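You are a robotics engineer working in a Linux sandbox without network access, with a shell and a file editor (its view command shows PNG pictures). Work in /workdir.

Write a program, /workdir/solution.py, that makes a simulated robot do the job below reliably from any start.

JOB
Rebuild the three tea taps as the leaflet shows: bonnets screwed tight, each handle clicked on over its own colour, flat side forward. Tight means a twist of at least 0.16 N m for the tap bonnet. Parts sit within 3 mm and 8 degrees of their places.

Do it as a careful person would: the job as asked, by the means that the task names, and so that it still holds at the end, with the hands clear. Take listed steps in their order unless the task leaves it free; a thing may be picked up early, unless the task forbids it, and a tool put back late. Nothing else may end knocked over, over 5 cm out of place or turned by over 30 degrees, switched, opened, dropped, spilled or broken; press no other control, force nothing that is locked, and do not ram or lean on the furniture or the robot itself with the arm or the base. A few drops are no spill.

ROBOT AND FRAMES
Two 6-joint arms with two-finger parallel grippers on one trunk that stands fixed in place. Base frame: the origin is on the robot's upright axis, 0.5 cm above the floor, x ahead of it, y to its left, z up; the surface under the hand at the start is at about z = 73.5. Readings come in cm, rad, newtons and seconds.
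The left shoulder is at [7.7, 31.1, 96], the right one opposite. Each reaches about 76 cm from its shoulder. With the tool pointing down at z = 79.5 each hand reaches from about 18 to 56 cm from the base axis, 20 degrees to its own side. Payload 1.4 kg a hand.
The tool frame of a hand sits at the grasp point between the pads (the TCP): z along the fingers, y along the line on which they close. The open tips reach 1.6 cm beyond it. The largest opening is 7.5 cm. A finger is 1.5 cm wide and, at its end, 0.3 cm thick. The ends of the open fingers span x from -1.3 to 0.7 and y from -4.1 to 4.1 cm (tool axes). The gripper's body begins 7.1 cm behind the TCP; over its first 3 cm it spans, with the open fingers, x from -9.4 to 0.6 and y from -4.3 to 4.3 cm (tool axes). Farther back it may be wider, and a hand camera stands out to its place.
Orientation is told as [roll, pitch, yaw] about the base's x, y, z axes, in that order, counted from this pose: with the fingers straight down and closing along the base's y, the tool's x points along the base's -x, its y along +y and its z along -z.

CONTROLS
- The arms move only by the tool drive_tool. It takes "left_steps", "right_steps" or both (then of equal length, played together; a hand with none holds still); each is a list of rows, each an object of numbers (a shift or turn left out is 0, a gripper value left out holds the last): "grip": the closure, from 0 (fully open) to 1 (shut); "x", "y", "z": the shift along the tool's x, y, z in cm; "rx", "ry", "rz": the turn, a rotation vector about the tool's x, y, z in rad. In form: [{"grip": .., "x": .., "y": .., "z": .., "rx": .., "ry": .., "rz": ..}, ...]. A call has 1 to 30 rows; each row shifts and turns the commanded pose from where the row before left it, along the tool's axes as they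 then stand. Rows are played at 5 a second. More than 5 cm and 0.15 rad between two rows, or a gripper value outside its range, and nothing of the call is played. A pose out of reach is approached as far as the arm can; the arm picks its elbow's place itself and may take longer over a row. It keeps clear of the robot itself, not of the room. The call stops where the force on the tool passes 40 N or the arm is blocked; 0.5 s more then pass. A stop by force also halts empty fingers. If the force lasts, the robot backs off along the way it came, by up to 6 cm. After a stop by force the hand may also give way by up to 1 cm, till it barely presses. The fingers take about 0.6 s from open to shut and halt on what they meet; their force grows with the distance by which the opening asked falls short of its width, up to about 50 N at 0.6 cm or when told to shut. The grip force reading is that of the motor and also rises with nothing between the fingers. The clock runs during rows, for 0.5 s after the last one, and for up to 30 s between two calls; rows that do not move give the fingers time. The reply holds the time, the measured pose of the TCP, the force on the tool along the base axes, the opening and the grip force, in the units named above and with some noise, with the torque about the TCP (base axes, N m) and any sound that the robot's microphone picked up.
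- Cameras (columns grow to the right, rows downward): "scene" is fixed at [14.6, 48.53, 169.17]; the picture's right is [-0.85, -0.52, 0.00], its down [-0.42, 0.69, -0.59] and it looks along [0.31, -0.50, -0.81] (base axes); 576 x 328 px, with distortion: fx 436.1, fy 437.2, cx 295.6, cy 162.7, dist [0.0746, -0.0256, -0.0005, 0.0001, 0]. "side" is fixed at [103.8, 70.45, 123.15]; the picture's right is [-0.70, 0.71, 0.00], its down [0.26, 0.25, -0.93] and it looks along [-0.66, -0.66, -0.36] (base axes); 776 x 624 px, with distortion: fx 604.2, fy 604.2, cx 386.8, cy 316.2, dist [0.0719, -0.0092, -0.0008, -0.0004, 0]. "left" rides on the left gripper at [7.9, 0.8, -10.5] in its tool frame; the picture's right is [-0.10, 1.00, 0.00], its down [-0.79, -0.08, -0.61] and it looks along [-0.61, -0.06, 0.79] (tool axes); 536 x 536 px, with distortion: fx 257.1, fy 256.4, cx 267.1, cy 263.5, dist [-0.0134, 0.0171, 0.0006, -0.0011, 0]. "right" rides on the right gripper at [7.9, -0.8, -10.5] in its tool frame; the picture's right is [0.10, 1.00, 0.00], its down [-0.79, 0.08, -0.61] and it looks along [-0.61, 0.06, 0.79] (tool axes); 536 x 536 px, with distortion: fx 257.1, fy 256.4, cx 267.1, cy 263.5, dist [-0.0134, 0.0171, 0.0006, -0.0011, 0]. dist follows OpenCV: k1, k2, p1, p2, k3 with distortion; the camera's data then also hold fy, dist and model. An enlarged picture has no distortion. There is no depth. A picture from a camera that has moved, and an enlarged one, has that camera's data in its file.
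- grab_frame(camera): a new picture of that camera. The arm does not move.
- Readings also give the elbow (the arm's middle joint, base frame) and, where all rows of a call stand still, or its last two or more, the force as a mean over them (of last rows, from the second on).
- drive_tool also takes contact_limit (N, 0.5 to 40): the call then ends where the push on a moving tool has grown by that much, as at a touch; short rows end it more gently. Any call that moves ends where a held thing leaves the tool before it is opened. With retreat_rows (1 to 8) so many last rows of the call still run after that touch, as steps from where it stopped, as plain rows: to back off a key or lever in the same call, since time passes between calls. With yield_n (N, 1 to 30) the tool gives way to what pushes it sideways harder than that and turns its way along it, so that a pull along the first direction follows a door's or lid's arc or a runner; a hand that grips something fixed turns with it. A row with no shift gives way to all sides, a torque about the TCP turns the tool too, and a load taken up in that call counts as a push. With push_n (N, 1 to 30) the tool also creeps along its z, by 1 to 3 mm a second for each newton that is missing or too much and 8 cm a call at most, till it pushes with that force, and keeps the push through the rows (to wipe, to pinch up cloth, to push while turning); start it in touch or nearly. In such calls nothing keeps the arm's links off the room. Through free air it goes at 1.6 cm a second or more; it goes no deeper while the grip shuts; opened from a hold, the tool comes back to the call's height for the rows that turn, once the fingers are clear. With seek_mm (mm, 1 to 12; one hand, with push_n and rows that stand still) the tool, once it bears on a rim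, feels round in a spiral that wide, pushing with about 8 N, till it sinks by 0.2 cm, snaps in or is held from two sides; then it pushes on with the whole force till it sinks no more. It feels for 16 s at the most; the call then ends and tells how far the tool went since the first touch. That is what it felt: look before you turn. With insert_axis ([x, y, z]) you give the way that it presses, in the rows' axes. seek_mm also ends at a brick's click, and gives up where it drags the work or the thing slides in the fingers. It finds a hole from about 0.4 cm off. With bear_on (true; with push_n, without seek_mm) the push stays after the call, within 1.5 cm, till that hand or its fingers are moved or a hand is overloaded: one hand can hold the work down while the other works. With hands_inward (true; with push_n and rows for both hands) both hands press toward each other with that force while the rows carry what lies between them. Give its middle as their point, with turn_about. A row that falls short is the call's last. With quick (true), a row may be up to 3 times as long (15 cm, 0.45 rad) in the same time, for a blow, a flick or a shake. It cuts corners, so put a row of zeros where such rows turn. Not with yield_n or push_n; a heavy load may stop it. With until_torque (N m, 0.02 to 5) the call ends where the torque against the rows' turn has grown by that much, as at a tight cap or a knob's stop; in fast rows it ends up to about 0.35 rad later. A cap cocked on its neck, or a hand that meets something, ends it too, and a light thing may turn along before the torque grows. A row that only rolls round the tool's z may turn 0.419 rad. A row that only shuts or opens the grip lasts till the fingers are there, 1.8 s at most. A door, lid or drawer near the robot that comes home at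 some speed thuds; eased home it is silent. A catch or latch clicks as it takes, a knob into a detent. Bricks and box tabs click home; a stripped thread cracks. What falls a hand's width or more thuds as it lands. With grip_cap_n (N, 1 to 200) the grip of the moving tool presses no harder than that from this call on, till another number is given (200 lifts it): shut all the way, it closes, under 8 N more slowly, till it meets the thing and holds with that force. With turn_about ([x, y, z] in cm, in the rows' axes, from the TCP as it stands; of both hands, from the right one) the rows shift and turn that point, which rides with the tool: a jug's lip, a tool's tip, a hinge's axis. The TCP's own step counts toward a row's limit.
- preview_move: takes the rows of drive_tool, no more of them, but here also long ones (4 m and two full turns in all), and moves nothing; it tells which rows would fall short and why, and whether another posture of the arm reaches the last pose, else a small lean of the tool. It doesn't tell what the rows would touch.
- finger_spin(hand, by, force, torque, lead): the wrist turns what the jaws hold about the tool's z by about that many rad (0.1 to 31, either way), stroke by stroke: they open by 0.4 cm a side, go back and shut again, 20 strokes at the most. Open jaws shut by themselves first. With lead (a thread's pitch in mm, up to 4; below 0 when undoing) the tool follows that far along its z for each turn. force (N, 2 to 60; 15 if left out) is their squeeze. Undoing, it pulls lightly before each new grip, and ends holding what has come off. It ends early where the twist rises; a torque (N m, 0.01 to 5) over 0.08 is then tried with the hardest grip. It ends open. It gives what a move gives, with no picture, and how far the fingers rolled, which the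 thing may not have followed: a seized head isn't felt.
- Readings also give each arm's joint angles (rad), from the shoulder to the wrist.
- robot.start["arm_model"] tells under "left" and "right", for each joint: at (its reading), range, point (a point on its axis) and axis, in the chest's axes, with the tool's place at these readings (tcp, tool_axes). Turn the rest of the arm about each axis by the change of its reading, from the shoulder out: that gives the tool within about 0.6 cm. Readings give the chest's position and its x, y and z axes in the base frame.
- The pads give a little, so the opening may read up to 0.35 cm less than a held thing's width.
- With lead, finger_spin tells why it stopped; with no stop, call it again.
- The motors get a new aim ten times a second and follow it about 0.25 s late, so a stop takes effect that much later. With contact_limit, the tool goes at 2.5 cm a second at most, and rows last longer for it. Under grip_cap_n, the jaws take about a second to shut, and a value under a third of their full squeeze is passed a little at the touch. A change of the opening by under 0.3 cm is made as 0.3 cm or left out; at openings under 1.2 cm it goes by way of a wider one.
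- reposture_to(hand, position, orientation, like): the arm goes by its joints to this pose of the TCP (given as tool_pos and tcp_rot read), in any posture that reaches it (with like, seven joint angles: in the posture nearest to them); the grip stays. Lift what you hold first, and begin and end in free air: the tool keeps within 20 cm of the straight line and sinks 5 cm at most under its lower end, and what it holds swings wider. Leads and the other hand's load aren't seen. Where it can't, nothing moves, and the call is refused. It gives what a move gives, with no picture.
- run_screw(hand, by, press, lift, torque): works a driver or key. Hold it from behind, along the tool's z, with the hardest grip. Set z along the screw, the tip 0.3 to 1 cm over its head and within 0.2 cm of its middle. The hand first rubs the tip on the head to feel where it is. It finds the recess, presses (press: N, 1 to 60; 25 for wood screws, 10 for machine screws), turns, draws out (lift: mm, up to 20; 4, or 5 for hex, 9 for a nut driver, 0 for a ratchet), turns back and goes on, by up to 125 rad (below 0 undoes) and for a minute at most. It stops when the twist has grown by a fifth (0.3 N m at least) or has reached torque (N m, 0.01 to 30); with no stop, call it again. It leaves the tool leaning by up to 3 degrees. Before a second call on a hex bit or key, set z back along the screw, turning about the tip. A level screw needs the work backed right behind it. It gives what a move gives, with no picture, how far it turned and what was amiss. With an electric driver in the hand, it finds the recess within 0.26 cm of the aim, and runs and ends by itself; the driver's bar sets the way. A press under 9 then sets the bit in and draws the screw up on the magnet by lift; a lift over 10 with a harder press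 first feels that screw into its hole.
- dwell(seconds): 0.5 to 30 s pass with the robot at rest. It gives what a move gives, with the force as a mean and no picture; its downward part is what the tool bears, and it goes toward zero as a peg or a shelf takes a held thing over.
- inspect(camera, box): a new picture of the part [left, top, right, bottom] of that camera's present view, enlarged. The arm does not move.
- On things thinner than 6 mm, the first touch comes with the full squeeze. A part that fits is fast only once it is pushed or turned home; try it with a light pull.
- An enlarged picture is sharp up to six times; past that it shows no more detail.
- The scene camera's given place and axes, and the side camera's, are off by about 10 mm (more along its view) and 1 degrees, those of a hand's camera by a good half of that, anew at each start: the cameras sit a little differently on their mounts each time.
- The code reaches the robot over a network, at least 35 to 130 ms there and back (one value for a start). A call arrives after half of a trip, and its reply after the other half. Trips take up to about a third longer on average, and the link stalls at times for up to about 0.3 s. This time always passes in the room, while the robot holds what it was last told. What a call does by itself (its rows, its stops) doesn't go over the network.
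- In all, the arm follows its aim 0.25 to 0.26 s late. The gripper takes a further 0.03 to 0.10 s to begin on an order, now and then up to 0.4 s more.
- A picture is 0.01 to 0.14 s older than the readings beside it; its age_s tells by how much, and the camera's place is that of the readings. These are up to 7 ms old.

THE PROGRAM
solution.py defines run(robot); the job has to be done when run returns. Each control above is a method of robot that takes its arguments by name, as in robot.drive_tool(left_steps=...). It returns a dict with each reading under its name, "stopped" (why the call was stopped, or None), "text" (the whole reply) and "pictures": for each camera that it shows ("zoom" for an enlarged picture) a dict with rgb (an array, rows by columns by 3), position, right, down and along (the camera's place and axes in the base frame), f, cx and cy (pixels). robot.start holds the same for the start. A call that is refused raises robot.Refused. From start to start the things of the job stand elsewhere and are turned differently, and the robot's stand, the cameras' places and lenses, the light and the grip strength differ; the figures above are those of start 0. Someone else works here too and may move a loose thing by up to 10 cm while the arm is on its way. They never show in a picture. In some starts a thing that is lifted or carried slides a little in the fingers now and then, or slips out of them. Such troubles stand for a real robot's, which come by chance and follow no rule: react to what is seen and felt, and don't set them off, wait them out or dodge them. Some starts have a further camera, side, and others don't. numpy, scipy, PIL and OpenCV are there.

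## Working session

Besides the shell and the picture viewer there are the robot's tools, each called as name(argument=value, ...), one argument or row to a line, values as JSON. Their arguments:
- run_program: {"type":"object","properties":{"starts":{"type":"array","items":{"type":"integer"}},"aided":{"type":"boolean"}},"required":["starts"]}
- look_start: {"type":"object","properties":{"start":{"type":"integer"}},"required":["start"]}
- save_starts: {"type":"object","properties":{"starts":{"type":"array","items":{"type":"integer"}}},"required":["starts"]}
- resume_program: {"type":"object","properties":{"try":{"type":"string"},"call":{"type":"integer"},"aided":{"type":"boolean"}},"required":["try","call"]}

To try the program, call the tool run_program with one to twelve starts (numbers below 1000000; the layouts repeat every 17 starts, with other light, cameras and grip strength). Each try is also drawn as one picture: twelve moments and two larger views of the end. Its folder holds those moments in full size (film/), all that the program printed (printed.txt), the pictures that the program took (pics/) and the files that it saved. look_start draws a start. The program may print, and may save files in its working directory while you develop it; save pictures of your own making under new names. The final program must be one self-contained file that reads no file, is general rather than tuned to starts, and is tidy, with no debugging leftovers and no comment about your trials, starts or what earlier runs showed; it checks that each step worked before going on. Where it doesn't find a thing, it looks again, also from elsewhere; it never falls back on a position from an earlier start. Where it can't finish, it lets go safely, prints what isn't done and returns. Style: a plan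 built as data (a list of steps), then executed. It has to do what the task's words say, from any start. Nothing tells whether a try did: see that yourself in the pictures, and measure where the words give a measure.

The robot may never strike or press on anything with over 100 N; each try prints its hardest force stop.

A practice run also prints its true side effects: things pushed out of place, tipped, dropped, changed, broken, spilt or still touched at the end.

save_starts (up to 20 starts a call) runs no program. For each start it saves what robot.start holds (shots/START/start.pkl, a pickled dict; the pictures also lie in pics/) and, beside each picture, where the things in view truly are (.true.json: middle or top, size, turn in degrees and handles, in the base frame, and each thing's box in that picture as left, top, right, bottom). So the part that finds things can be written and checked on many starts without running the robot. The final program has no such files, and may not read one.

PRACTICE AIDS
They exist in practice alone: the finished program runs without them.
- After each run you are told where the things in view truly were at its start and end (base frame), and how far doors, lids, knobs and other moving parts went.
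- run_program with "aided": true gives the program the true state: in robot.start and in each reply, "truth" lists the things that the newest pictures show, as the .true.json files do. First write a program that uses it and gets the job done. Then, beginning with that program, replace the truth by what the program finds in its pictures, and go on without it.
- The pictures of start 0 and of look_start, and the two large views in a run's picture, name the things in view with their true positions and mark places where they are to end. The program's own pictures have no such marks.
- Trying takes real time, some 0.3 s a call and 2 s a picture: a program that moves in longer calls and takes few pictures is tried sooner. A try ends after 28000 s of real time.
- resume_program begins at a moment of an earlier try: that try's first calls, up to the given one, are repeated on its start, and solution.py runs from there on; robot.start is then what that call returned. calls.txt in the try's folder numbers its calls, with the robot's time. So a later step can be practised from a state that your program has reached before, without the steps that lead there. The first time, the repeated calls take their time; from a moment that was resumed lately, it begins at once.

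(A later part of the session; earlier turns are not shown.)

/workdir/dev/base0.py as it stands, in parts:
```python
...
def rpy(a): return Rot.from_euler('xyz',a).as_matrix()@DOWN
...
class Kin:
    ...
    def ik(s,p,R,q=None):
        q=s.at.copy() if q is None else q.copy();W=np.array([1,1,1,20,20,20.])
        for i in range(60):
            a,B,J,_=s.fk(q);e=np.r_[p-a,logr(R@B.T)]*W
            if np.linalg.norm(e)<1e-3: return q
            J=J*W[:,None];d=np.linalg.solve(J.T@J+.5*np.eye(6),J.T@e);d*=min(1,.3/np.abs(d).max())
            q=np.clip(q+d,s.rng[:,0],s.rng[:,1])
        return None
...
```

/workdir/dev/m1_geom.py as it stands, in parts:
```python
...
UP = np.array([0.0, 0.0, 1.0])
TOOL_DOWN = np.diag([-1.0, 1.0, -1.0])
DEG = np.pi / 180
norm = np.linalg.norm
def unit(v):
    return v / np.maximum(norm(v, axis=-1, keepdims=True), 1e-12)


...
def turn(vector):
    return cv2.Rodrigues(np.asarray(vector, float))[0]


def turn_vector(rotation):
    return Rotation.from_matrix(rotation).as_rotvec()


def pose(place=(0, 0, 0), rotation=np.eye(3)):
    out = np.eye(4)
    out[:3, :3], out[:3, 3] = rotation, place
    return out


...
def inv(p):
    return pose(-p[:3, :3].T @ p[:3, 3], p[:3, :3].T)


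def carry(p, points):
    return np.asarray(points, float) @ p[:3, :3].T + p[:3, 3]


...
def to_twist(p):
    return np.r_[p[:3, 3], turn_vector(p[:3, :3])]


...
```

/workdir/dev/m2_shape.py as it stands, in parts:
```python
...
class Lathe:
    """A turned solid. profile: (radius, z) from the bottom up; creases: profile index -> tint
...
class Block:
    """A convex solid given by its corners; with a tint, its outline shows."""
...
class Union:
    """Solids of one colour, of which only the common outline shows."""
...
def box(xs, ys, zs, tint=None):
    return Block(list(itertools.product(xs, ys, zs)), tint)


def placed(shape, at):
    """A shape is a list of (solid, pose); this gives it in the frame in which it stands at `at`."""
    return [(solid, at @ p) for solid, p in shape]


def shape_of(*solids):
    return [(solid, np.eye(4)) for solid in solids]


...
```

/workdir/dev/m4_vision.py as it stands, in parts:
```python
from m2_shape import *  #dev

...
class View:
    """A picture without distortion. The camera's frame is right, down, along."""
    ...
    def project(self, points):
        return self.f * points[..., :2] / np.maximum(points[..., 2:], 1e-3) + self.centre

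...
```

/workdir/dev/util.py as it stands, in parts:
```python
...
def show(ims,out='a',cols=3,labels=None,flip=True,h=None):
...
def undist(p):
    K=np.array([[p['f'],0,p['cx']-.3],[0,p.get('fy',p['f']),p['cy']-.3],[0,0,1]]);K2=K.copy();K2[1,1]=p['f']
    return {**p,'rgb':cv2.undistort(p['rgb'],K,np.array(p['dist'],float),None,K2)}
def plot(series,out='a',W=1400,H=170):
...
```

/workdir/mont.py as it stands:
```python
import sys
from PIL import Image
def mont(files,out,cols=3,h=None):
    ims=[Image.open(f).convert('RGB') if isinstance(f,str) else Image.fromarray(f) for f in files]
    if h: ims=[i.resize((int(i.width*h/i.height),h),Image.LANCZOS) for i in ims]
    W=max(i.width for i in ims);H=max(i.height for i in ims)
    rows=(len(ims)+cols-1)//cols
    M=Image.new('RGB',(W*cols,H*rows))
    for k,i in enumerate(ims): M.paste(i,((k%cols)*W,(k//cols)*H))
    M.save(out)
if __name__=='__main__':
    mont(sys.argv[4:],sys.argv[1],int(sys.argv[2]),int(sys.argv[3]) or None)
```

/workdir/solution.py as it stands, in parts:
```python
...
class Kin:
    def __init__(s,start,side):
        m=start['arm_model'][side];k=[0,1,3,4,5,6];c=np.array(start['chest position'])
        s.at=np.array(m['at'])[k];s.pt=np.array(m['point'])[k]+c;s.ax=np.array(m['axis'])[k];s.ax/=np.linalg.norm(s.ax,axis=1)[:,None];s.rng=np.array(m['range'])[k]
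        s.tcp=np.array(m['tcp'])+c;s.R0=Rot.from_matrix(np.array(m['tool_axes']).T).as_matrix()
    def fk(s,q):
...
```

View /workdir/tmp/a.png

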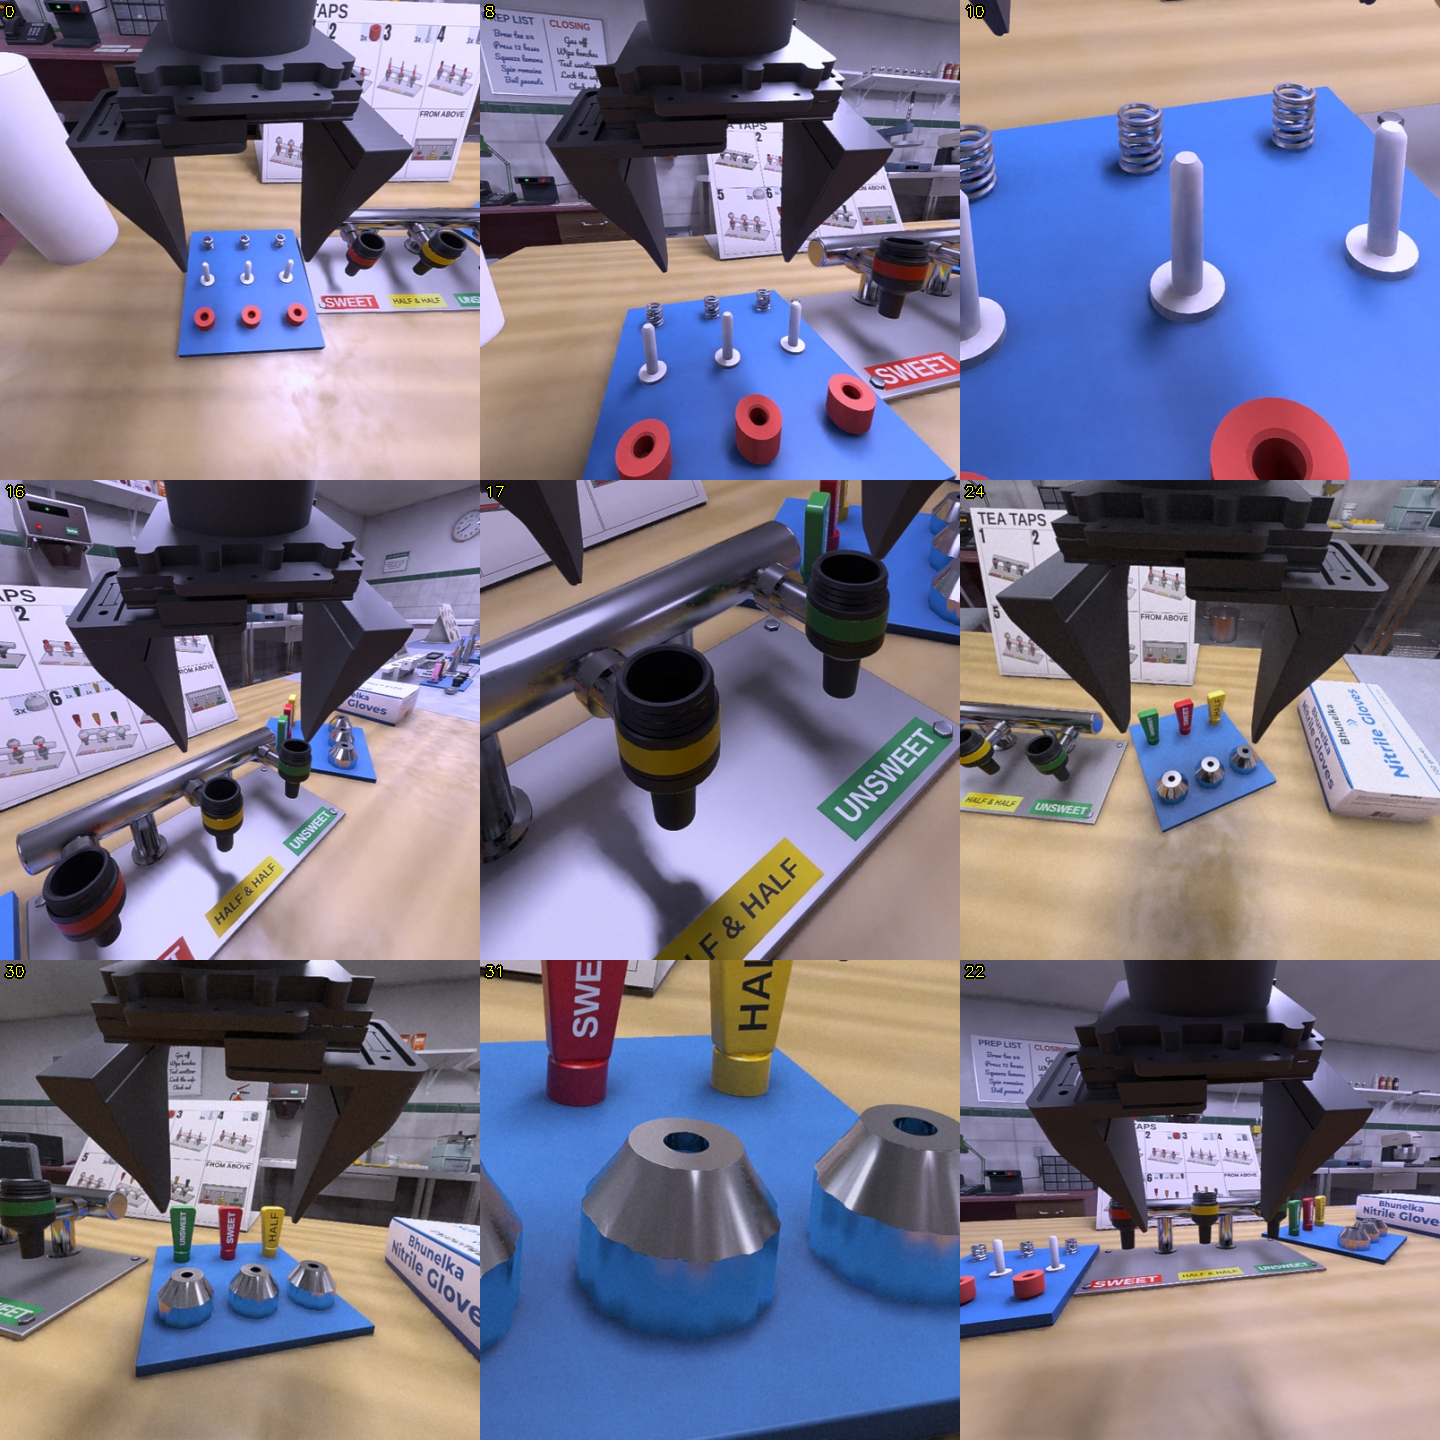

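```bash
cd /workdir && for d in runs/002_start0 runs/003_start11 runs/004_start4; do echo $d; ls $d $d/pics 2>/dev/null | tr '\n' ' '; echo; done; cat runs/002_start0/calls.txt | cut -c1-150
```

```text
runs/002_start0
runs/002_start0: calls.txt film film.png pics printed.txt solution.py  runs/002_start0/pics: 000_left.json 000_left.png 000_right.json 000_right.png 000_scene.json 000_scene.png 000_side.json 000_side.png 001_zoom.json 001_zoom.png 002_zoom.json 002_zoom.png 003_zoom.json 003_zoom.png 004_zoom.json 004_zoom.png 005_zoom.json 005_zoom.png 006_zoom.json 006_zoom.png 007_zoom.json 007_zoom.png 008_zoom.json 008_zoom.png 009_zoom.json 009_zoom.png 
runs/003_start11
runs/003_start11: calls.txt film film.png pics printed.txt solution.py  runs/003_start11/pics: 000_left.json 000_left.png 000_right.json 000_right.png 000_scene.json 000_scene.png 000_side.json 000_side.png 001_zoom.json 001_zoom.png 002_zoom.json 002_zoom.png 003_zoom.json 003_zoom.png 004_zoom.json 004_zoom.png 005_zoom.json 005_zoom.png 006_zoom.json 006_zoom.png 
runs/004_start4
runs/004_start4: pics  runs/004_start4/pics: 000_left.json 000_left.png 000_right.json 000_right.png 000_scene.json 000_scene.png 000_side.json 000_side.png 
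1 0.1 s inspect
2 0.2 s inspect
3 0.4 s inspect
4 0.5 s inspect
5 0.7 s inspect
6 0.8 s inspect
7 0.9 s inspect
8 1.1 s inspect
9 1.2 s inspect
```

```bash
cd /workdir && python3 mont.py tmp/a.png 3 300 runs/002_start0/pics/00[1-9]_zoom.png; cat runs/002_start0/solution.py; cat runs/003_start11/solution.py
```

```text
import numpy as np
from PIL import Image
def run(robot):
    s=robot.start
    for k,v in s.items():
        if k!='pictures': print(k, repr(v))
    print([m for m in dir(robot)])
    def z(cam,box,n):
        r=robot.inspect(camera=cam,box=box)
        p=r['pictures']['zoom']
        print(n,{k:(v if k!='rgb' else v.shape) for k,v in p.items()}, r['text'], r.keys())
    z('scene',[90,0,250,200],'leaf')
    z('scene',[230,120,330,220],'taps')
    z('scene',[190,210,290,310],'mat')
    z('scene',[280,70,360,150],'mat2')
    z('left',[0,360,150,510],'leaf')
    z('right',[400,380,536,536],'leaf')
    z('side',[200,300,380,440],'taps')
    z('side',[110,300,240,400],'taps')
    z('side',[320,380,480,510],'taps')
import numpy as np
def run(robot):
    def z(cam,box):
        r=robot.inspect(camera=cam,box=box)
    for (u,v) in [(160,110),(195,70),(235,35),(195,155),(225,120),(250,85)]:
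        z('scene',[u-48,v-27,u+48,v+27])
```

View /workdir/tmp/a.png

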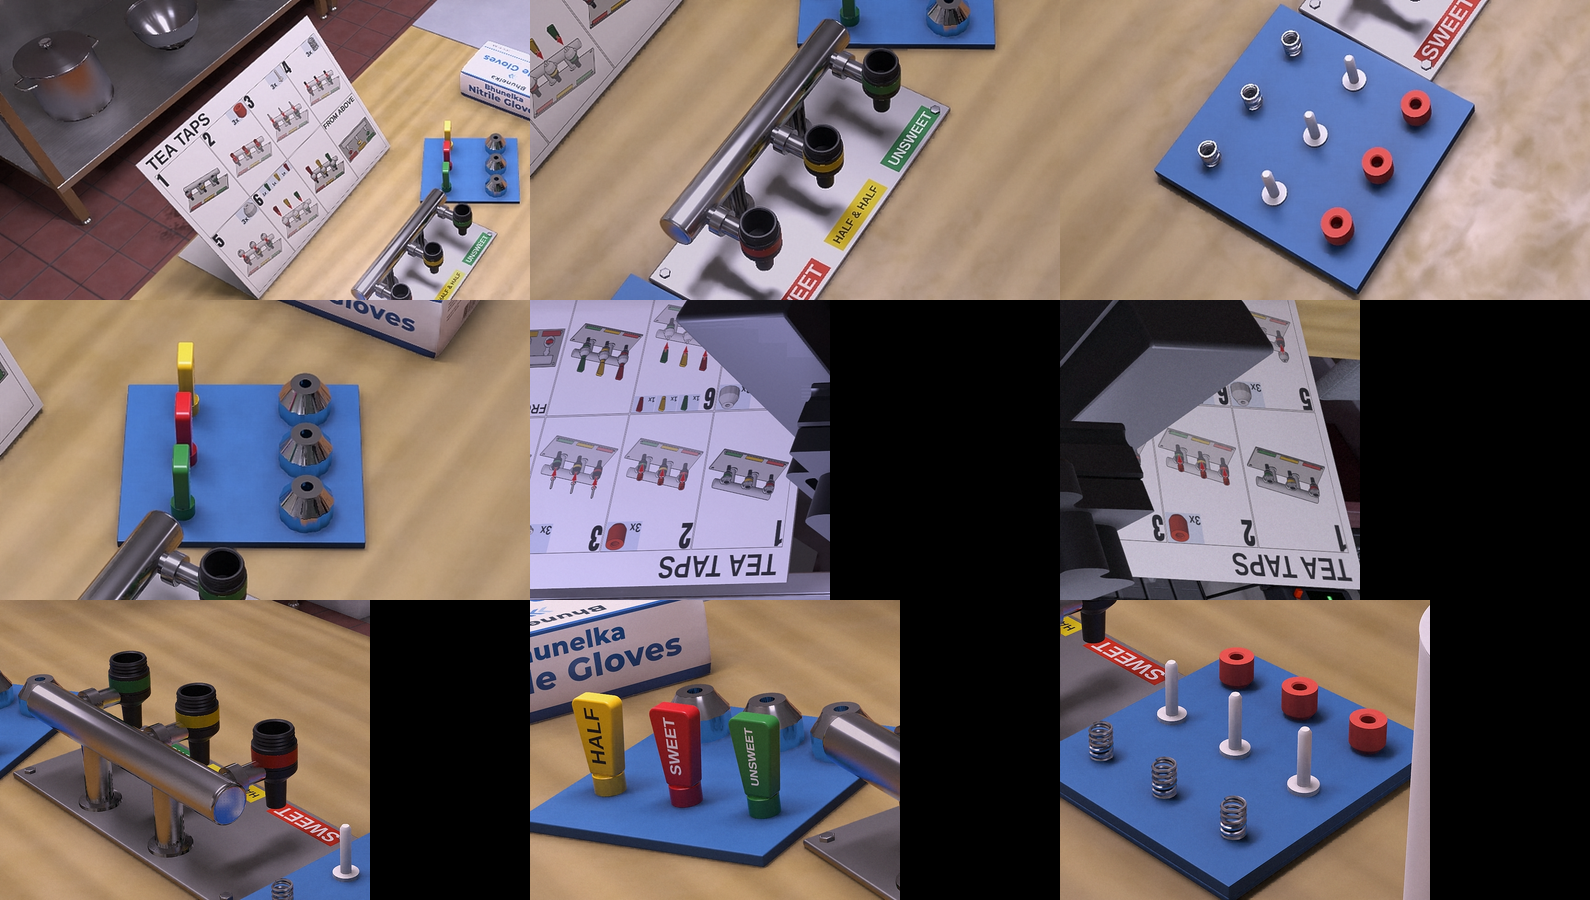

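```bash
cd /workdir && sed -n '/^def run/,$p' solution.py; cat t.py; cd dev; python3 -c "
from util import *
from base0 import *
for d in ['007_start0','007_start13']:
  L=pickle.load(open(f'../runs/{d}/log.pkl','rb'))
  st=pickle.load(open('../shots/%d/start.pkl'%int(d[9:]),'rb'))
  K=Kin(st,'left');qc=[];qr=[]
  for e in L:
    if e['kind']=='move' and e['side']=='left':
        q=np.array(e['r']['left_joint angles'])[[0,1,3,4,5,6]]
        qc.append(K.ik(e['cp'],e['cR'],q));qr.append(K.ik(np.array(e['r']['left_tool_pos']),rpy(e['r']['left_tcp_rot']),q))
  qc=np.array(qc);qr=np.array(qr)
  if d=='007_start0': plot([[1e3*(qc[:,j]-qc[0,j]),1e3*(qr[:,j]-qc[0,j])] for j in range(6)],H=150)
print(L[3].get('r',{}).get('text'))
"
```

```text
def run(robot):
    L=Arm(robot,'left');K=Kin(robot.start,'left')
    L.go([42,0,92],ori(-35,25));q0=K.ik(L.cp,L.cR)
    def goq(qs):
        rows=[]
        for q in qs: rows+=L.rows(*K.fk(q)[:2])
        L.play(rows)
    b=np.array([4,12,14,8,7,6])*1e-3
    seq=list(np.arange(.5,3.1,.5))+list(np.arange(2.5,-3.1,-.5))+list(np.arange(-2.5,3.1,.5))+[-3,3,-3,3,-2,2,-2,2,-1.5,1.5,-1.5,1.5,-1,1,-1,1,0]
    for a in seq: goq([q0+a*b]);wide(L,'s')
    for k in range(3):
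      for sg in(1,-1):
        goq([q0+sg*5*b]);wide(L,'s')
        goq([q0+sg*a*b for a in [[-2,2,-1.8,1.6,-1.4,1.2,-1,.8,0],np.repeat([-1.8,1.6,-1.4,1.2,-1,.8,-.6,0],2),np.repeat([-1.6,1.3,-1,.7,0],3)][k]]);wide(L,'s')
    save()
import sys,time;sys.path.insert(0,'dev')
from util import *
from base0 import *
for s,run in((0,'007_start0'),(13,'007_start13'),(0,'005_start0')):
    K=Kin(pickle.load(open(f'shots/{s}/start.pkl','rb')),'left');L=pickle.load(open(f'runs/{run}/log.pkl','rb'))
    M=[e for e in L if e['kind']=='move'];c=np.array([K.ik(e['cp'],e['cR']) for e in M]);q=np.array([K.ik(np.array(e['r']['left_tool_pos']),rpy(e['r']['left_tcp_rot'])) for e in M])
    tau=np.array([-K.fk(x)[2].T@np.r_[np.array(e['r']['left_ft_force'])/100,e['r']['left_ft_torque']] for x,e in zip(q,M)])
    for j in range(6):
        p=np.polyfit((c-q)[:,j],tau[:,j],1);print(j,p,'res %.3f'%np.std(tau[:,j]-np.polyval(p,(c-q)[:,j])),'inv %.1f'%(1/np.polyfit(tau[:,j],(c-q)[:,j],1)[0]),end=' | ')
    print()
time: 5.7
left_tool_pos: [41.59, 0.36, 91.39]
left_tcp_rot: [0.005, -0.412, -0.609]
left_ft_force: [-0.3, 1.0, 0.0]
left_ft_torque: [-0.02, 0.02, 0.0]
left_grip_width: 7.5
left_gripper_force: 0.1
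left_joint angles: [0.702, 0.548, 0.0, 1.398, 0.785, 1.613, 0.084]
left_elbow: [18.0, 19.79, 118.49]
right_tool_pos: [26.18, -46.17, 100.29]
right_tcp_rot: [-0.016, 0.002, -0.002]
right_ft_force: [0.2, -0.5, -0.9]
right_ft_torque: [0.04, -0.01, -0.03]
right_grip_width: 7.5
right_gripper_force: 0.0
right_joint angles: [-0.574, 0.08, 0.0, 1.653, 1.401, 1.585, -0.572]
right_elbow: [9.51, -32.2, 122.28]
left joints allow a turn about the tool's z of: [2.094, -1.92]
chest position: [0.01, -0.0, 96.01]
chest axes: [[1.0, 0.0, 0.0], [0.0, 1.0, 0.0], [0.0, 0.0, 1.0]]
```

View /workdir/tmp/a.png

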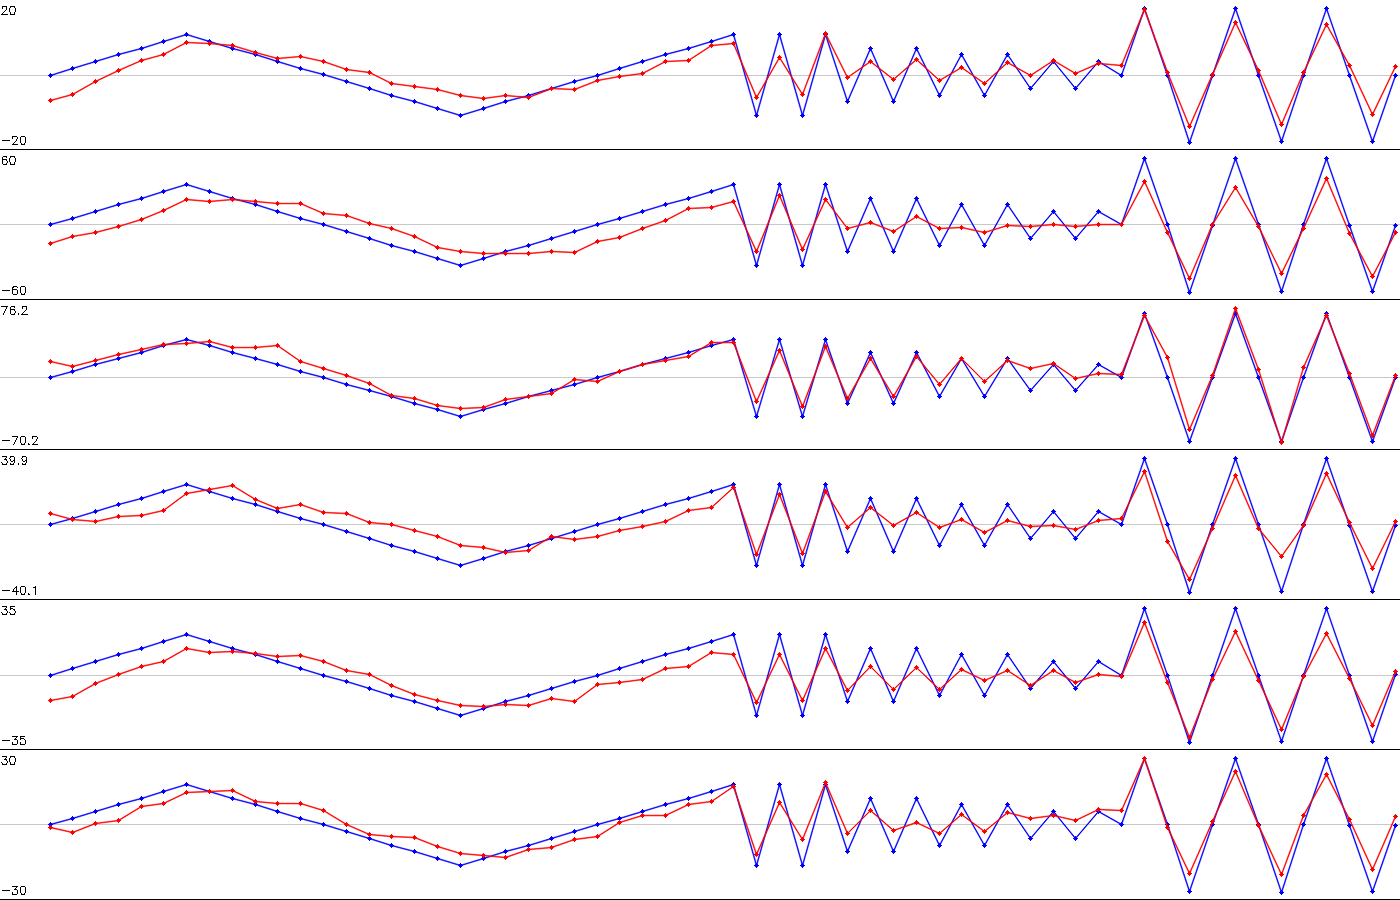

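```bash
cd /workdir/dev && cat > m3_things.py <<'EOF'
from m2_shape import *  #dev

# ---------------------------------------------------------------- the things of the job
# A part's frame has z along its axis and its origin where the part bears on its seat.
# The tap stand's and the boards' frames lie on the table, x pointing away from the worker.

TAPS = {"red": 9.5, "yellow": 0.0, "green": -9.5}
NECK_TOP = 9.7
BOARD_HALF = (9.5, 8.5)
BOARD_TOP = {"drain board": 1.2, "peg board": 0.8}
BOARD_ROWS = (5.5, 0.0, -5.5)


def patch(xs, ys, z, tint):
    return box(xs, ys, (z - 0.01, z), tint)


def tap_shape(colour):
    return shape_of(
        Lathe([(0.735, 3.39), (0.84, 5.6), (1.69, 6.46), (1.69, 7.28)], "black"),
        Lathe([(1.71, 7.28), (1.71, 8.29)], colour, {0: colour}),
        Lathe([(1.69, 8.29), (1.69, 8.62), (1.54, 8.72), (1.54, 9.58), (1.5, NECK_TOP)], "black",
              {0: "black"}, [(1.21, "any")]),
        patch((-3.99, -2.01), (-3.79, 3.79), 0.52, colour))


def stand_shape():
    along_x, along_y = turn((0, np.pi / 2, 0)), turn((np.pi / 2, 0, 0))
    shape = shape_of(patch((-4.23, 8.8), (-14.32, 14.32), 0.5, "any"))
    shape.append((Lathe([(1.58, -12.32), (1.58, 12.32)], "any"), pose((6.5, 0, 7), along_y)))
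    for colour, y in TAPS.items():
        shape += placed(tap_shape(colour), pose((0, y, 0)))
        shape.append((Lathe([(0.8, 1.4), (0.8, 3.6), (1.15, 3.6), (1.15, 5)], None), pose((0, y, 7), along_x)))
    post = Lathe([(1.6, 0.5), (1.6, 0.8), (1, 0.8), (1, 6)], None)
    return shape + [(post, pose((6.5, y, 0))) for y in (-4.75, 4.75)]


def board_shape(name):
    (x, y), top = BOARD_HALF, BOARD_TOP[name]
    return shape_of(box((-x, x), (-y, y), (0, top), "blue"))


def handle_shape(colour):
    levels = ((0.605, 0.88, 1.2), (0.62, 1.44, 6.0), (0.52, 1.2, 6.4))
    corners = [(a * x, b * y, z) for thick, wide, z in levels for a in (1, -1) for b in (1, -1)
               for x, y in ((thick, wide - 0.15), (thick - 0.15, wide))]
    return shape_of(Union(Lathe([(0.92, 0), (0.92, 1.27)], colour), Block(corners, colour)))


PART_SHAPES = {
    "plug": shape_of(Lathe([(0.86, 0), (1.15, 0.39), (1.15, 2)], "red", {2: "any"}, [(0.44, "any")])),
    "stem": shape_of(Lathe([(0.95, 0), (0.95, 0.32), (0.4, 0.32), (0.4, 3.75), (0.26, 4)], "any")),
    "spring": shape_of(Lathe([(0.73, 0), (0.73, 1.95)], "any")),
    "bonnet": shape_of(Lathe([(2.09, 0), (2.09, 1.6), (1.2, 3)], "any", {1: "any", 2: "any"}, [(0.476, "any")])),
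}


def hand_shape(opening):
    """Both fingers and the gripper's body in the tool frame."""
    levels = ((1.6, 0.6, -0.5, -0.04, 0.26), (-0.93, 0.62, -2.79, 0.07, 0.68), (-2.6, 0.64, -4.24, 0.14, 1.33),
              (-4.0, 0.65, -5.73, 0.2, 1.91), (-6.0, 0.6, -9.0, 0.25, 2.8))
    shape = shape_of(box((-9.4, 0.6), (-7, 7), (-12, -5.9)))
    for side in (1, -1):
        rings = [[(x, side * (opening / 2 + y), z) for x in (front, back) for y in (inner, outer)]
                 for z, front, back, inner, outer in levels]
        shape += shape_of(Union(*(Block(rings[k] + rings[k + 1], "black" if k < 3 else None) for k in range(4))))
    return shape
EOF
sed -i 's/^from m2_shape import \*  #dev/from m3_things import *  #dev/' m4_vision.py
cat > ../t.py <<'EOF'
import sys;sys.path.insert(0,'dev')
from util import *
from m4_vision import *
import json
def ortho(view,cam,z,cell=.25,xs=(20,85),ys=(-62,62)):
    X,Y=np.meshgrid(np.arange(xs[1],xs[0],-cell),np.arange(ys[1],ys[0],-cell),indexing='ij')
    px=view.project(carry(inv(cam),np.dstack([X,Y,np.full_like(X,z)])))
    return cv2.remap(view.rgb,px.astype(np.float32),None,cv2.INTER_LINEAR)
ims=[];lab=[]
for s in range(17):
    st=pickle.load(open(f'shots/{s}/start.pkl','rb'))
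    T=json.load(open(glob.glob(f'shots/{s}/pics/*scene*.true.json')[0]))['things']
    z=[t['foot_top_z'][0]-{'rubber seat plug':1.2,'tap bonnet':.8}[t['name']] for t in T if t['name'] in('rubber seat plug','tap bonnet')][0]
    v=View(undist(st['pictures']['scene']));ims.append(ortho(v,v.stated,z+.8,.33));lab.append(s)
show(ims,cols=4,labels=lab,flip=False)
EOF
cd .. && OMP_NUM_THREADS=1 python3 t.py
```

```text
(no output)
```

View /workdir/tmp/a.png

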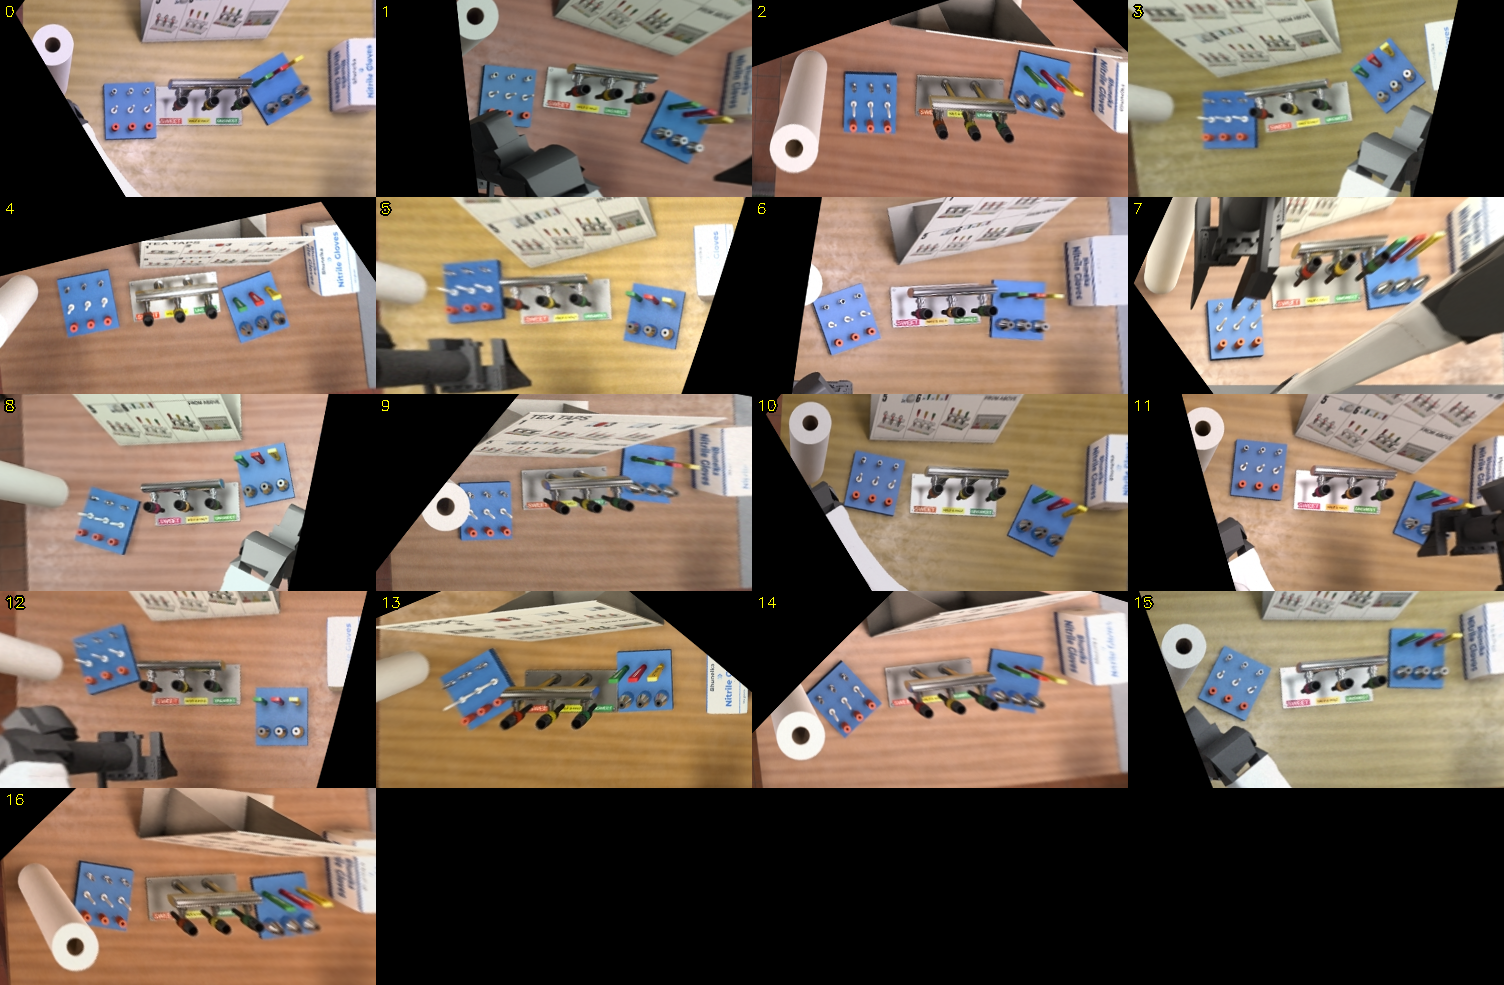

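```bash
cd /workdir/dev && cat > m5_arm.py <<'EOF'
from m4_vision import *  #dev

# ---------------------------------------------------------------- moving an arm

JOINTS = [0, 1, 3, 4, 5, 6]
FRICTION_LAG = np.array([4, 12, 9, 8, 7, 6]) * 1e-3
STIFFNESS = np.array([80, 80, 80, 10, 10, 10]) * 100.0
FULL_OPENING = 7.5


def tool_rotation(yaw, tilt):
    """Fingers down, then tilted so that they point outward along yaw; they close level."""
    return turn(UP * yaw) @ turn((0, -tilt, 0)) @ TOOL_DOWN


class Chain:
    """An arm's kinematics. Joint angles and poses may come in stacks."""

    def __init__(self, start, side):
        model = start["arm_model"][side]
        chest = pose(start["chest position"], Rotation.from_matrix(np.transpose(start["chest axes"])).as_matrix())
        self.home, self.range = np.array(model["at"])[JOINTS], np.array(model["range"])[JOINTS].T
        self.points = carry(chest, model["point"])[JOINTS]
        self.axes = unit(np.array(model["axis"])[JOINTS]) @ chest[:3, :3].T
        self.tool = chest @ pose(model["tcp"], Rotation.from_matrix(np.transpose(model["tool_axes"])).as_matrix())

    def forward(self, angles):
        """The tool's pose and the Jacobian."""
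        moved, points, axes = np.broadcast_to(np.eye(4), angles.shape[:-1] + (4, 4)), [], []
        for point, axis, angle in zip(self.points, self.axes, np.moveaxis(angles - self.home, -1, 0)):
            points.append(moved[..., :3, :3] @ point + moved[..., :3, 3])
            axes.append(moved[..., :3, :3] @ axis)
            screw = np.zeros((4, 4))
            screw[:3, :3], screw[:3, 3] = np.cross(np.eye(3), axis), np.cross(point, axis)
            angle = angle[..., None, None]
            moved = moved @ (np.eye(4) + np.sin(angle) * screw + (1 - np.cos(angle)) * (screw @ screw))
        tool, points, axes = moved @ self.tool, np.stack(points, -1), np.stack(axes, -1)
        return tool, np.concatenate([np.cross(axes, tool[..., :3, 3:] - points, axis=-2), axes], -2)

    def solve(self, goals, seed):
        """Joint angles for poses, and how far (cm) they miss."""
        angles, weight = np.broadcast_to(seed, goals.shape[:-2] + (6,)), np.repeat([1.0, 20.0], 3)
        for _ in range(40):
            tool, jacobian = self.forward(angles)
            swing = turn_vector(goals[..., :3, :3] @ np.swapaxes(tool[..., :3, :3], -1, -2))
            error = np.concatenate([(goals - tool)[..., :3, 3], swing], -1) * weight
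            if abs(error).max() < 1e-3:
                break
            pull = np.swapaxes(jacobian, -1, -2) * weight
            step = np.linalg.solve(pull @ np.swapaxes(pull, -1, -2) + 0.5 * np.eye(6), pull @ error[..., None])[..., 0]
            angles = np.clip(angles + step / np.maximum(1, abs(step).max(-1, keepdims=True) / 0.3), *self.range)
        return angles, norm(error, axis=-1)

    def margin(self, goals):
        """How far (rad) poses keep the joints from their ends and the elbow from stretching."""
        angles, miss = self.solve(np.array(goals), self.home)
        room = np.minimum(angles - self.range[0] - (0, 0, 0.25, 0, 0, 0), self.range[1] - angles)
        return np.where(miss < 0.05, room.min(-1), -1.0)


class Arm:
    """Moves an arm whose joints lag and sag, and whose hand is turned against its readings by skew."""

    def __init__(self, robot, side):
        self.robot, self.side, self.chain = robot, side, Chain(robot.start, side)
        self.skew, self.sag, self.lead = np.eye(4), np.zeros(6), np.zeros(6)
        self.take(robot.start)
        self.aim = self.read

    def take(self, reply):
        own = {key.split("_", 1)[1]: value for key, value in reply.items() if key.startswith(self.side + "_")}
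        self.read = pose(own["tool_pos"], Rotation.from_euler("xyz", own["tcp_rot"]).as_matrix() @ TOOL_DOWN)
        self.angles = self.chain.solve(self.read, np.array(own["joint angles"])[JOINTS])[0]
        self.force, self.torque = np.array(own.get("mean force", own["ft_force"])), np.array(own["ft_torque"])
        self.opening, self.reply = own["grip_width"], reply

    @property
    def tool(self):
        return self.read @ self.skew

    def play(self, aims, opening=None, **options):
        """Leads the commanded pose through the aims."""
        rows = []
        for aim in aims:
            twist = to_twist(inv(self.aim) @ aim)
            count = int(max(norm(twist[:3]) / 4.9, norm(twist[3:]) / 0.145)) + 1
            for k in range(count):
                row = np.r_[turn(-twist[3:] * k / count) @ twist[:3], twist[3:]] / count
                rows.append(dict(zip(("x", "y", "z", "rx", "ry", "rz"), row.tolist())))
            self.aim = aim
        if opening is not None:
            rows[0]["grip"] = float(np.clip(1 - opening / FULL_OPENING, 0, 1))
        for first in range(0, len(rows), 30):
            self.take(self.robot.drive_tool(**{self.side + "_steps": rows[first:first + 30]}, **options))
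            note_move(self)  #dev

    def follow(self, poses, push=np.zeros(6), learn=0.6, **options):
        """Takes the tool through poses, ahead by what friction holds back and by what it takes to push
        (N and N cm). The share learn of the miss that remains is put down to sag."""
        before, aims = self.angles, []
        for angles in self.chain.solve(np.array(poses) @ inv(self.skew), self.angles)[0]:
            self.lead = np.clip(self.lead + 2.5 * (angles - before), -FRICTION_LAG, FRICTION_LAG)
            load = self.chain.forward(angles)[1].T @ push / STIFFNESS
            aims.append(self.chain.forward(angles + self.lead + self.sag + load)[0])
            before = angles
        self.play(aims, **options)
        self.sag = np.clip(self.sag + learn * (before - self.angles), -0.03, 0.03)

    def line(self, start, goal, step):
        shift, swing = (goal - start)[:3, 3], turn_vector(goal[:3, :3] @ start[:3, :3].T)
        count = int(max(norm(shift) / step, norm(swing) / 0.12)) + 1
        return [pose(start[:3, 3] + share * shift, turn(share * swing) @ start[:3, :3])
                for share in np.arange(1, count + 1) / count]

    def go(self, *goals, step=3.0, **options):
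        legs = zip((self.tool, *goals), goals)
        self.follow([p for start, goal in legs for p in self.line(start, goal, step)], **options)

    def settle(self, goal, point=(0, 0, 0), within=0.06, tries=8):
        """Goes to goal till this point of the tool frame is where it should be."""
        for _ in range(tries):
            miss = carry(goal, point) - carry(self.tool, point)
            if norm(miss * (1, 1, 0.5)) < within and norm(to_twist(inv(goal) @ self.tool)[3:]) < 0.015:
                return
            self.go(goal, step=1.0)
EOF
cat > devlog.py <<'EOF'
import pickle as _pk, time as _tm
np.set_printoptions(precision=2, suppress=True, linewidth=200)
LOG = []
def say(*a):
    open('out.txt', 'a').write(' '.join('%.2f' % x if isinstance(x, (float, np.floating)) else str(x) for x in a) + '\n')
def note_move(arm):
    r = {a: b for a, b in arm.reply.items() if a != 'pictures'}
    LOG.append(dict(kind='move', side=arm.side, aim=arm.aim, read=arm.read, skew=arm.skew, q=arm.angles, qa=arm.chain.solve(arm.aim, arm.angles)[0], r=r))
    extra = [l for l in r['text'].split('\n') if not l.startswith(('left', 'right', 'chest', 'time'))]
    if extra or r['stopped']: say('   !!', len(LOG), r['time'], r['stopped'], extra)
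def note_pic(arm, reply, **k):
    p = dict(list(reply['pictures'].values())[0]); p['rgb'] = cv2.imencode('.png', np.asarray(p['rgb']))[1]
    LOG.append(dict(kind='pic', side=arm.side, pic=p, read=arm.read, skew=arm.skew, w=arm.opening, truth=reply.get('truth'), text=reply['text'], **k))
def save_log():
    _pk.dump(LOG, open('log.pkl', 'wb'))
EOF
cat > build.py <<'EOF'
"""python3 dev/build.py [final | experiment.py]: joins the modules into solution.py"""
import sys,glob,re
D='/workdir/dev/';mode=sys.argv[1] if len(sys.argv)>1 else 'dev'
out=[]
for f in sorted(glob.glob(D+'m[0-9]*.py')):
    L=[l for l in open(f).read().split('\n') if not re.match(r'from m\d\w* import \*',l)]
    if mode=='final': L=[l for l in L if not l.endswith('#dev')]
    out.append('\n'.join(L).strip('\n'))
    if mode!='final' and f.endswith('m1_geom.py'): out.append(open(D+'devlog.py').read())
if mode not in('final','dev'): out.append(open(D+mode).read())
if mode!='final': out.append('''_run=run
def run(robot):
    import traceback
    try: _run(robot)
    except Exception: say(traceback.format_exc());print(traceback.format_exc()[-600:])
    finally: save_log()''')
open('/workdir/solution.py','w').write('\n\n\n'.join(out)+'\n')
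compile(open('/workdir/solution.py').read(),'solution.py','exec')
EOF
cat > x1.py <<'EOF'
def run(robot):
    A=[Arm(robot,s) for s in('left','right')]
    def wide(a,tag): note_pic(a,robot.inspect(camera=a.side,box=[0,0,536,536]),tag=tag)
    for a,s in zip(A,(1,-1)):
        g=pose((33,20*s,98),tool_rotation(0,0));say('margin',a.chain.margin([g]));a.go(g);wide(a,'f')
        a.play([a.aim]*3,opening=3);wide(a,'f')
        g=pose((34.5,20*s,98),tool_rotation(0,27*DEG));say('margin',a.chain.margin([g]));a.go(g,opening=0);wide(a,'survey')
    A[1].go(pose((30,-35,98),tool_rotation(0,0)))
    a=A[0];R=tool_rotation(-40*DEG,25*DEG)
    a.go(pose((36,0,92),R),pose((36,0,82),R))
    rng=np.random.default_rng(0)
    for k in range(8):
        g=pose(np.array((36,0,81))+rng.normal(0,.4,3),R);E=[]
        for i in range(4): a.go(g,step=1);E.append(10*(a.tool-g)[:3,3])
        say('settle',*E)
        g=pose((0,0,-1))@g;a.go(g,step=.3);say('   down',10*(a.tool-g)[:3,3],to_twist(inv(g)@a.tool)[3:]/DEG,'sag',a.sag*1e3)
    z=78
    while z>73:
        z-=.4;g=pose((36,0,z),R);a.go(g,learn=0);say('z',z,a.tool[:3,3],a.force)
        if a.tool[2,3]>z+.5: break
    g=a.tool;LOG.append(dict(kind='mark'))
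    for F in[(0,0,-3),(0,0,-6),(0,0,-9),(0,0,-12),(2,2,-12),(4,4,-12),(0,0,-12),(-2,-2,-12),(-4,-4,-12),(0,0,-12),(3,-3,-12),(-3,3,-12),(0,0,-6),(0,0,0)]:
        a.follow([g,g],push=np.r_[F,0,0,0],learn=0);say('push',F,10*(a.tool-g)[:3,3],to_twist(inv(g)@a.tool)[3:]/DEG,a.force,a.torque)
    LOG.append(dict(kind='mark'))
    a.go(pose((0,0,2))@g)
    a.play([pose((0,0,-k*.5))@a.aim for k in range(1,12)],contact_limit=6);say('contact',a.tool[:3,3],a.force,a.reply['text'][-300:])
    a.play([pose((0,0,3))@a.aim]);say('up3',a.tool[:3,3],a.force)
    a.aim=a.read;a.go(pose((0,0,10))@g)
EOF
python3 build.py x1.py
```

```text
(no output)
```

run_program(
  starts=[0,3,11],
  aided=true,
)

```text
start 0: the program ran to its end; ended at 85 s after 81 calls; force stops 0; side effects: none; picture: runs/008_start0/film.png
truly, at the start (base frame, cm): rubber seat plug middle [45.0, 25.1, 75.7], turned -89.0 degrees; white stem middle [51.0, 25.2, 76.3], turned -89.0 degrees; steel spring middle [57.0, 25.2, 75.7], turned -89.0 degrees; rubber seat plug middle [45.1, 19.6, 75.7], turned -89.0 degrees; white stem middle [51.1, 19.7, 76.3], turned -89.0 degrees; steel spring middle [57.1, 19.7, 75.7], turned -89.0 degrees; rubber seat plug middle [45.1, 14.1, 75.7], turned -89.0 degrees; white stem middle [51.1, 14.2, 76.3], turned -89.0 degrees; steel spring middle [57.1, 14.2, 75.7], turned -89.0 degrees; tap bonnet middle [50.8, -27.1, 75.8], turned -61.0 degrees; red tap handle middle [61.7, -27.3, 77.5], turned -61.0 degrees; tap bonnet middle [53.4, -31.9, 75.8], turned -61.0 degrees; yellow tap handle middle [64.4, -32.1, 77.5], turned -61.0 degrees; tap bonnet middle [56.0, -36.7, 75.8], turned -61.0 degrees; green tap handle middle [59.1, -22.5, 77.5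], turned -61.0 degrees; kitchen roll middle [60.6, 46.2, 85.0], turned -91.0 degrees
truly, at the end (base frame, cm): rubber seat plug middle [45.0, 25.1, 75.7], turned -89.0 degrees; white stem middle [51.0, 25.2, 76.3], turned -89.0 degrees; steel spring middle [57.0, 25.2, 75.7], turned -89.0 degrees; rubber seat plug middle [45.1, 19.6, 75.7], turned -89.0 degrees; white stem middle [51.1, 19.7, 76.3], turned -89.0 degrees; steel spring middle [57.1, 19.7, 75.7], turned -89.0 degrees; rubber seat plug middle [45.1, 14.1, 75.7], turned -89.0 degrees; white stem middle [51.1, 14.2, 76.3], turned -89.0 degrees; steel spring middle [57.1, 14.2, 75.7], turned -89.0 degrees; tap bonnet middle [50.8, -27.1, 75.8], turned -61.0 degrees; red tap handle middle [61.7, -27.3, 77.5], turned -61.0 degrees; tap bonnet middle [53.4, -31.9, 75.8], turned -61.0 degrees; yellow tap handle middle [64.4, -32.1, 77.5], turned -61.0 degrees; tap bonnet middle [56.0, -36.7, 75.8], turned -61.0 degrees; green tap handle middle [59.1, -22.5, 77.5], turned -61.0 degrees; blue drain board middle [51.1, 19.7, 74.1], turned -89.0 degrees

start 3: the program ran to its end; ended at 80 s after 80 calls; force stops 0; side effects: none; picture: runs/008_start3/film.png
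truly, at the start (base frame, cm): rubber seat plug middle [42.5, 34.7, 76.1], turned -90.0 degrees; white stem middle [48.5, 34.7, 76.7], turned -90.0 degrees; steel spring middle [54.5, 34.7, 76.1], turned -90.0 degrees; rubber seat plug middle [42.5, 29.2, 76.1], turned -90.0 degrees; white stem middle [48.5, 29.2, 76.7], turned -90.0 degrees; steel spring middle [54.5, 29.2, 76.1], turned -90.0 degrees; rubber seat plug middle [42.5, 23.7, 76.1], turned -90.0 degrees; white stem middle [48.5, 23.7, 76.7], turned -90.0 degrees; steel spring middle [54.5, 23.7, 76.1], turned -90.0 degrees; tap bonnet middle [55.1, -22.3, 76.2], turned -52.0 degrees; red tap handle middle [66.0, -20.8, 77.9], turned -52.0 degrees; tap bonnet middle [58.5, -26.6, 76.2], turned -52.0 degrees; yellow tap handle middle [69.3, -25.1, 77.9], turned -52.0 degrees; tap bonnet middle [61.9, -31.0, 76.2], turned -52.0 degrees; green tap handle middle [62.6, -16.5, 77.9], turned -52.0 degrees; kitchen roll middle [53.5, 54.5, 85.4], turned -83.0 degrees
truly, at the end (base frame, cm): rubber seat plug middle [42.5, 34.7, 76.1], turned -90.0 degrees; white stem middle [48.5, 34.7, 76.7], turned -90.0 degrees; steel spring middle [54.5, 34.7, 76.1], turned -90.0 degrees; rubber seat plug middle [42.5, 29.2, 76.1], turned -90.0 degrees; white stem middle [48.5, 29.2, 76.7], turned -90.0 degrees; steel spring middle [54.5, 29.2, 76.1], turned -90.0 degrees; rubber seat plug middle [42.5, 23.7, 76.1], turned -90.0 degrees; white stem middle [48.5, 23.7, 76.7], turned -90.0 degrees; steel spring middle [54.5, 23.7, 76.1], turned -90.0 degrees; tap bonnet middle [55.1, -22.3, 76.2], turned -52.0 degrees; red tap handle middle [66.0, -20.8, 77.9], turned -52.0 degrees; tap bonnet middle [58.5, -26.6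, 76.2], turned -52.0 degrees; yellow tap handle middle [69.3, -25.1, 77.9], turned -52.0 degrees; tap bonnet middle [61.9, -31.0, 76.2], turned -52.0 degrees; green tap handle middle [62.6, -16.5, 77.9], turned -52.0 degrees; blue drain board middle [48.5, 29.2, 74.5], turned -90.0 degrees

start 11: the program ran to its end; ended at 75 s after 77 calls; force stops 0; side effects: none; picture: runs/008_start11/film.png
truly, at the start (base frame, cm): rubber seat plug middle [54.9, 26.5, 77.0], turned -97.0 degrees; white stem middle [60.9, 25.8, 77.6], turned -97.0 degrees; steel spring middle [66.9, 25.1, 77.0], turned -97.0 degrees; rubber seat plug middle [54.3, 21.0, 77.0], turned -97.0 degrees; white stem middle [60.3, 20.3, 77.6], turned -97.0 degrees; steel spring middle [66.2, 19.6, 77.0], turned -97.0 degrees; rubber seat plug middle [53.7, 15.6, 77.0], turned -97.0 degrees; white stem middle [59.6, 14.9, 77.6], turned -97.0 degrees; steel spring middle [65.6, 14.2, 77.0], turned -97.0 degrees; tap bonnet middle [41.5, -29.1, 77.1], turned -113.0 degrees; red tap handle middle [48.1, -37.9, 78.8], turned -113.0 degrees; tap bonnet middle [39.4, -34.2, 77.1], turned -113.0 degrees; yellow tap handle middle [46.0, -42.9, 78.8], turned -113.0 degrees; tap bonnet middle [37.2, -39.2, 77.1], turned -113.0 degrees; green tap handle middle [50.3, -32.8, 78.8], turned -113.0 degrees; blue peg board middle [44.0, -36.1, 75.7], turned -113.0 degrees
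truly, at the end (base frame, cm): rubber seat plug middle [54.9, 26.5, 77.0], turned -97.0 degrees; white stem middle [60.9, 25.8, 77.6], turned -97.0 degrees; steel spring middle [66.9, 25.1, 77.0], turned -97.0 degrees; rubber seat plug middle [54.3, 21.0, 77.0], turned -97.0 degrees; white stem middle [60.3, 20.3, 77.6], turned -97.0 degrees; steel spring middle [66.2, 19.6, 77.0], turned -97.0 degrees; rubber seat plug middle [53.7, 15.6, 77.0], turned -97.0 degrees; white stem middle [59.6, 14.9, 77.6], turned -97.0 degrees; steel spring middle [65.6, 14.2, 77.0], turned -97.0 degrees; tap bonnet middle [41.5, -29.1, 77.1], turned -113.0 degrees; red tap handle middle [48.1, -37.9, 78.8], turned -113.0 degrees; tap bonnet middle [39.4, -34.2, 77.1], turned -113.0 degrees; yellow tap handle middle [46.0, -42.9, 78.8], turned -113.0 degrees; tap bonnet middle [37.2, -39.2, 77.1], turned -113.0 degrees; green tap handle middle [50.3, -32.8, 78.8], turned -113.0 degrees; blue peg board middle [44.0, -36.1, 75.7], turned -113.0 degrees
```

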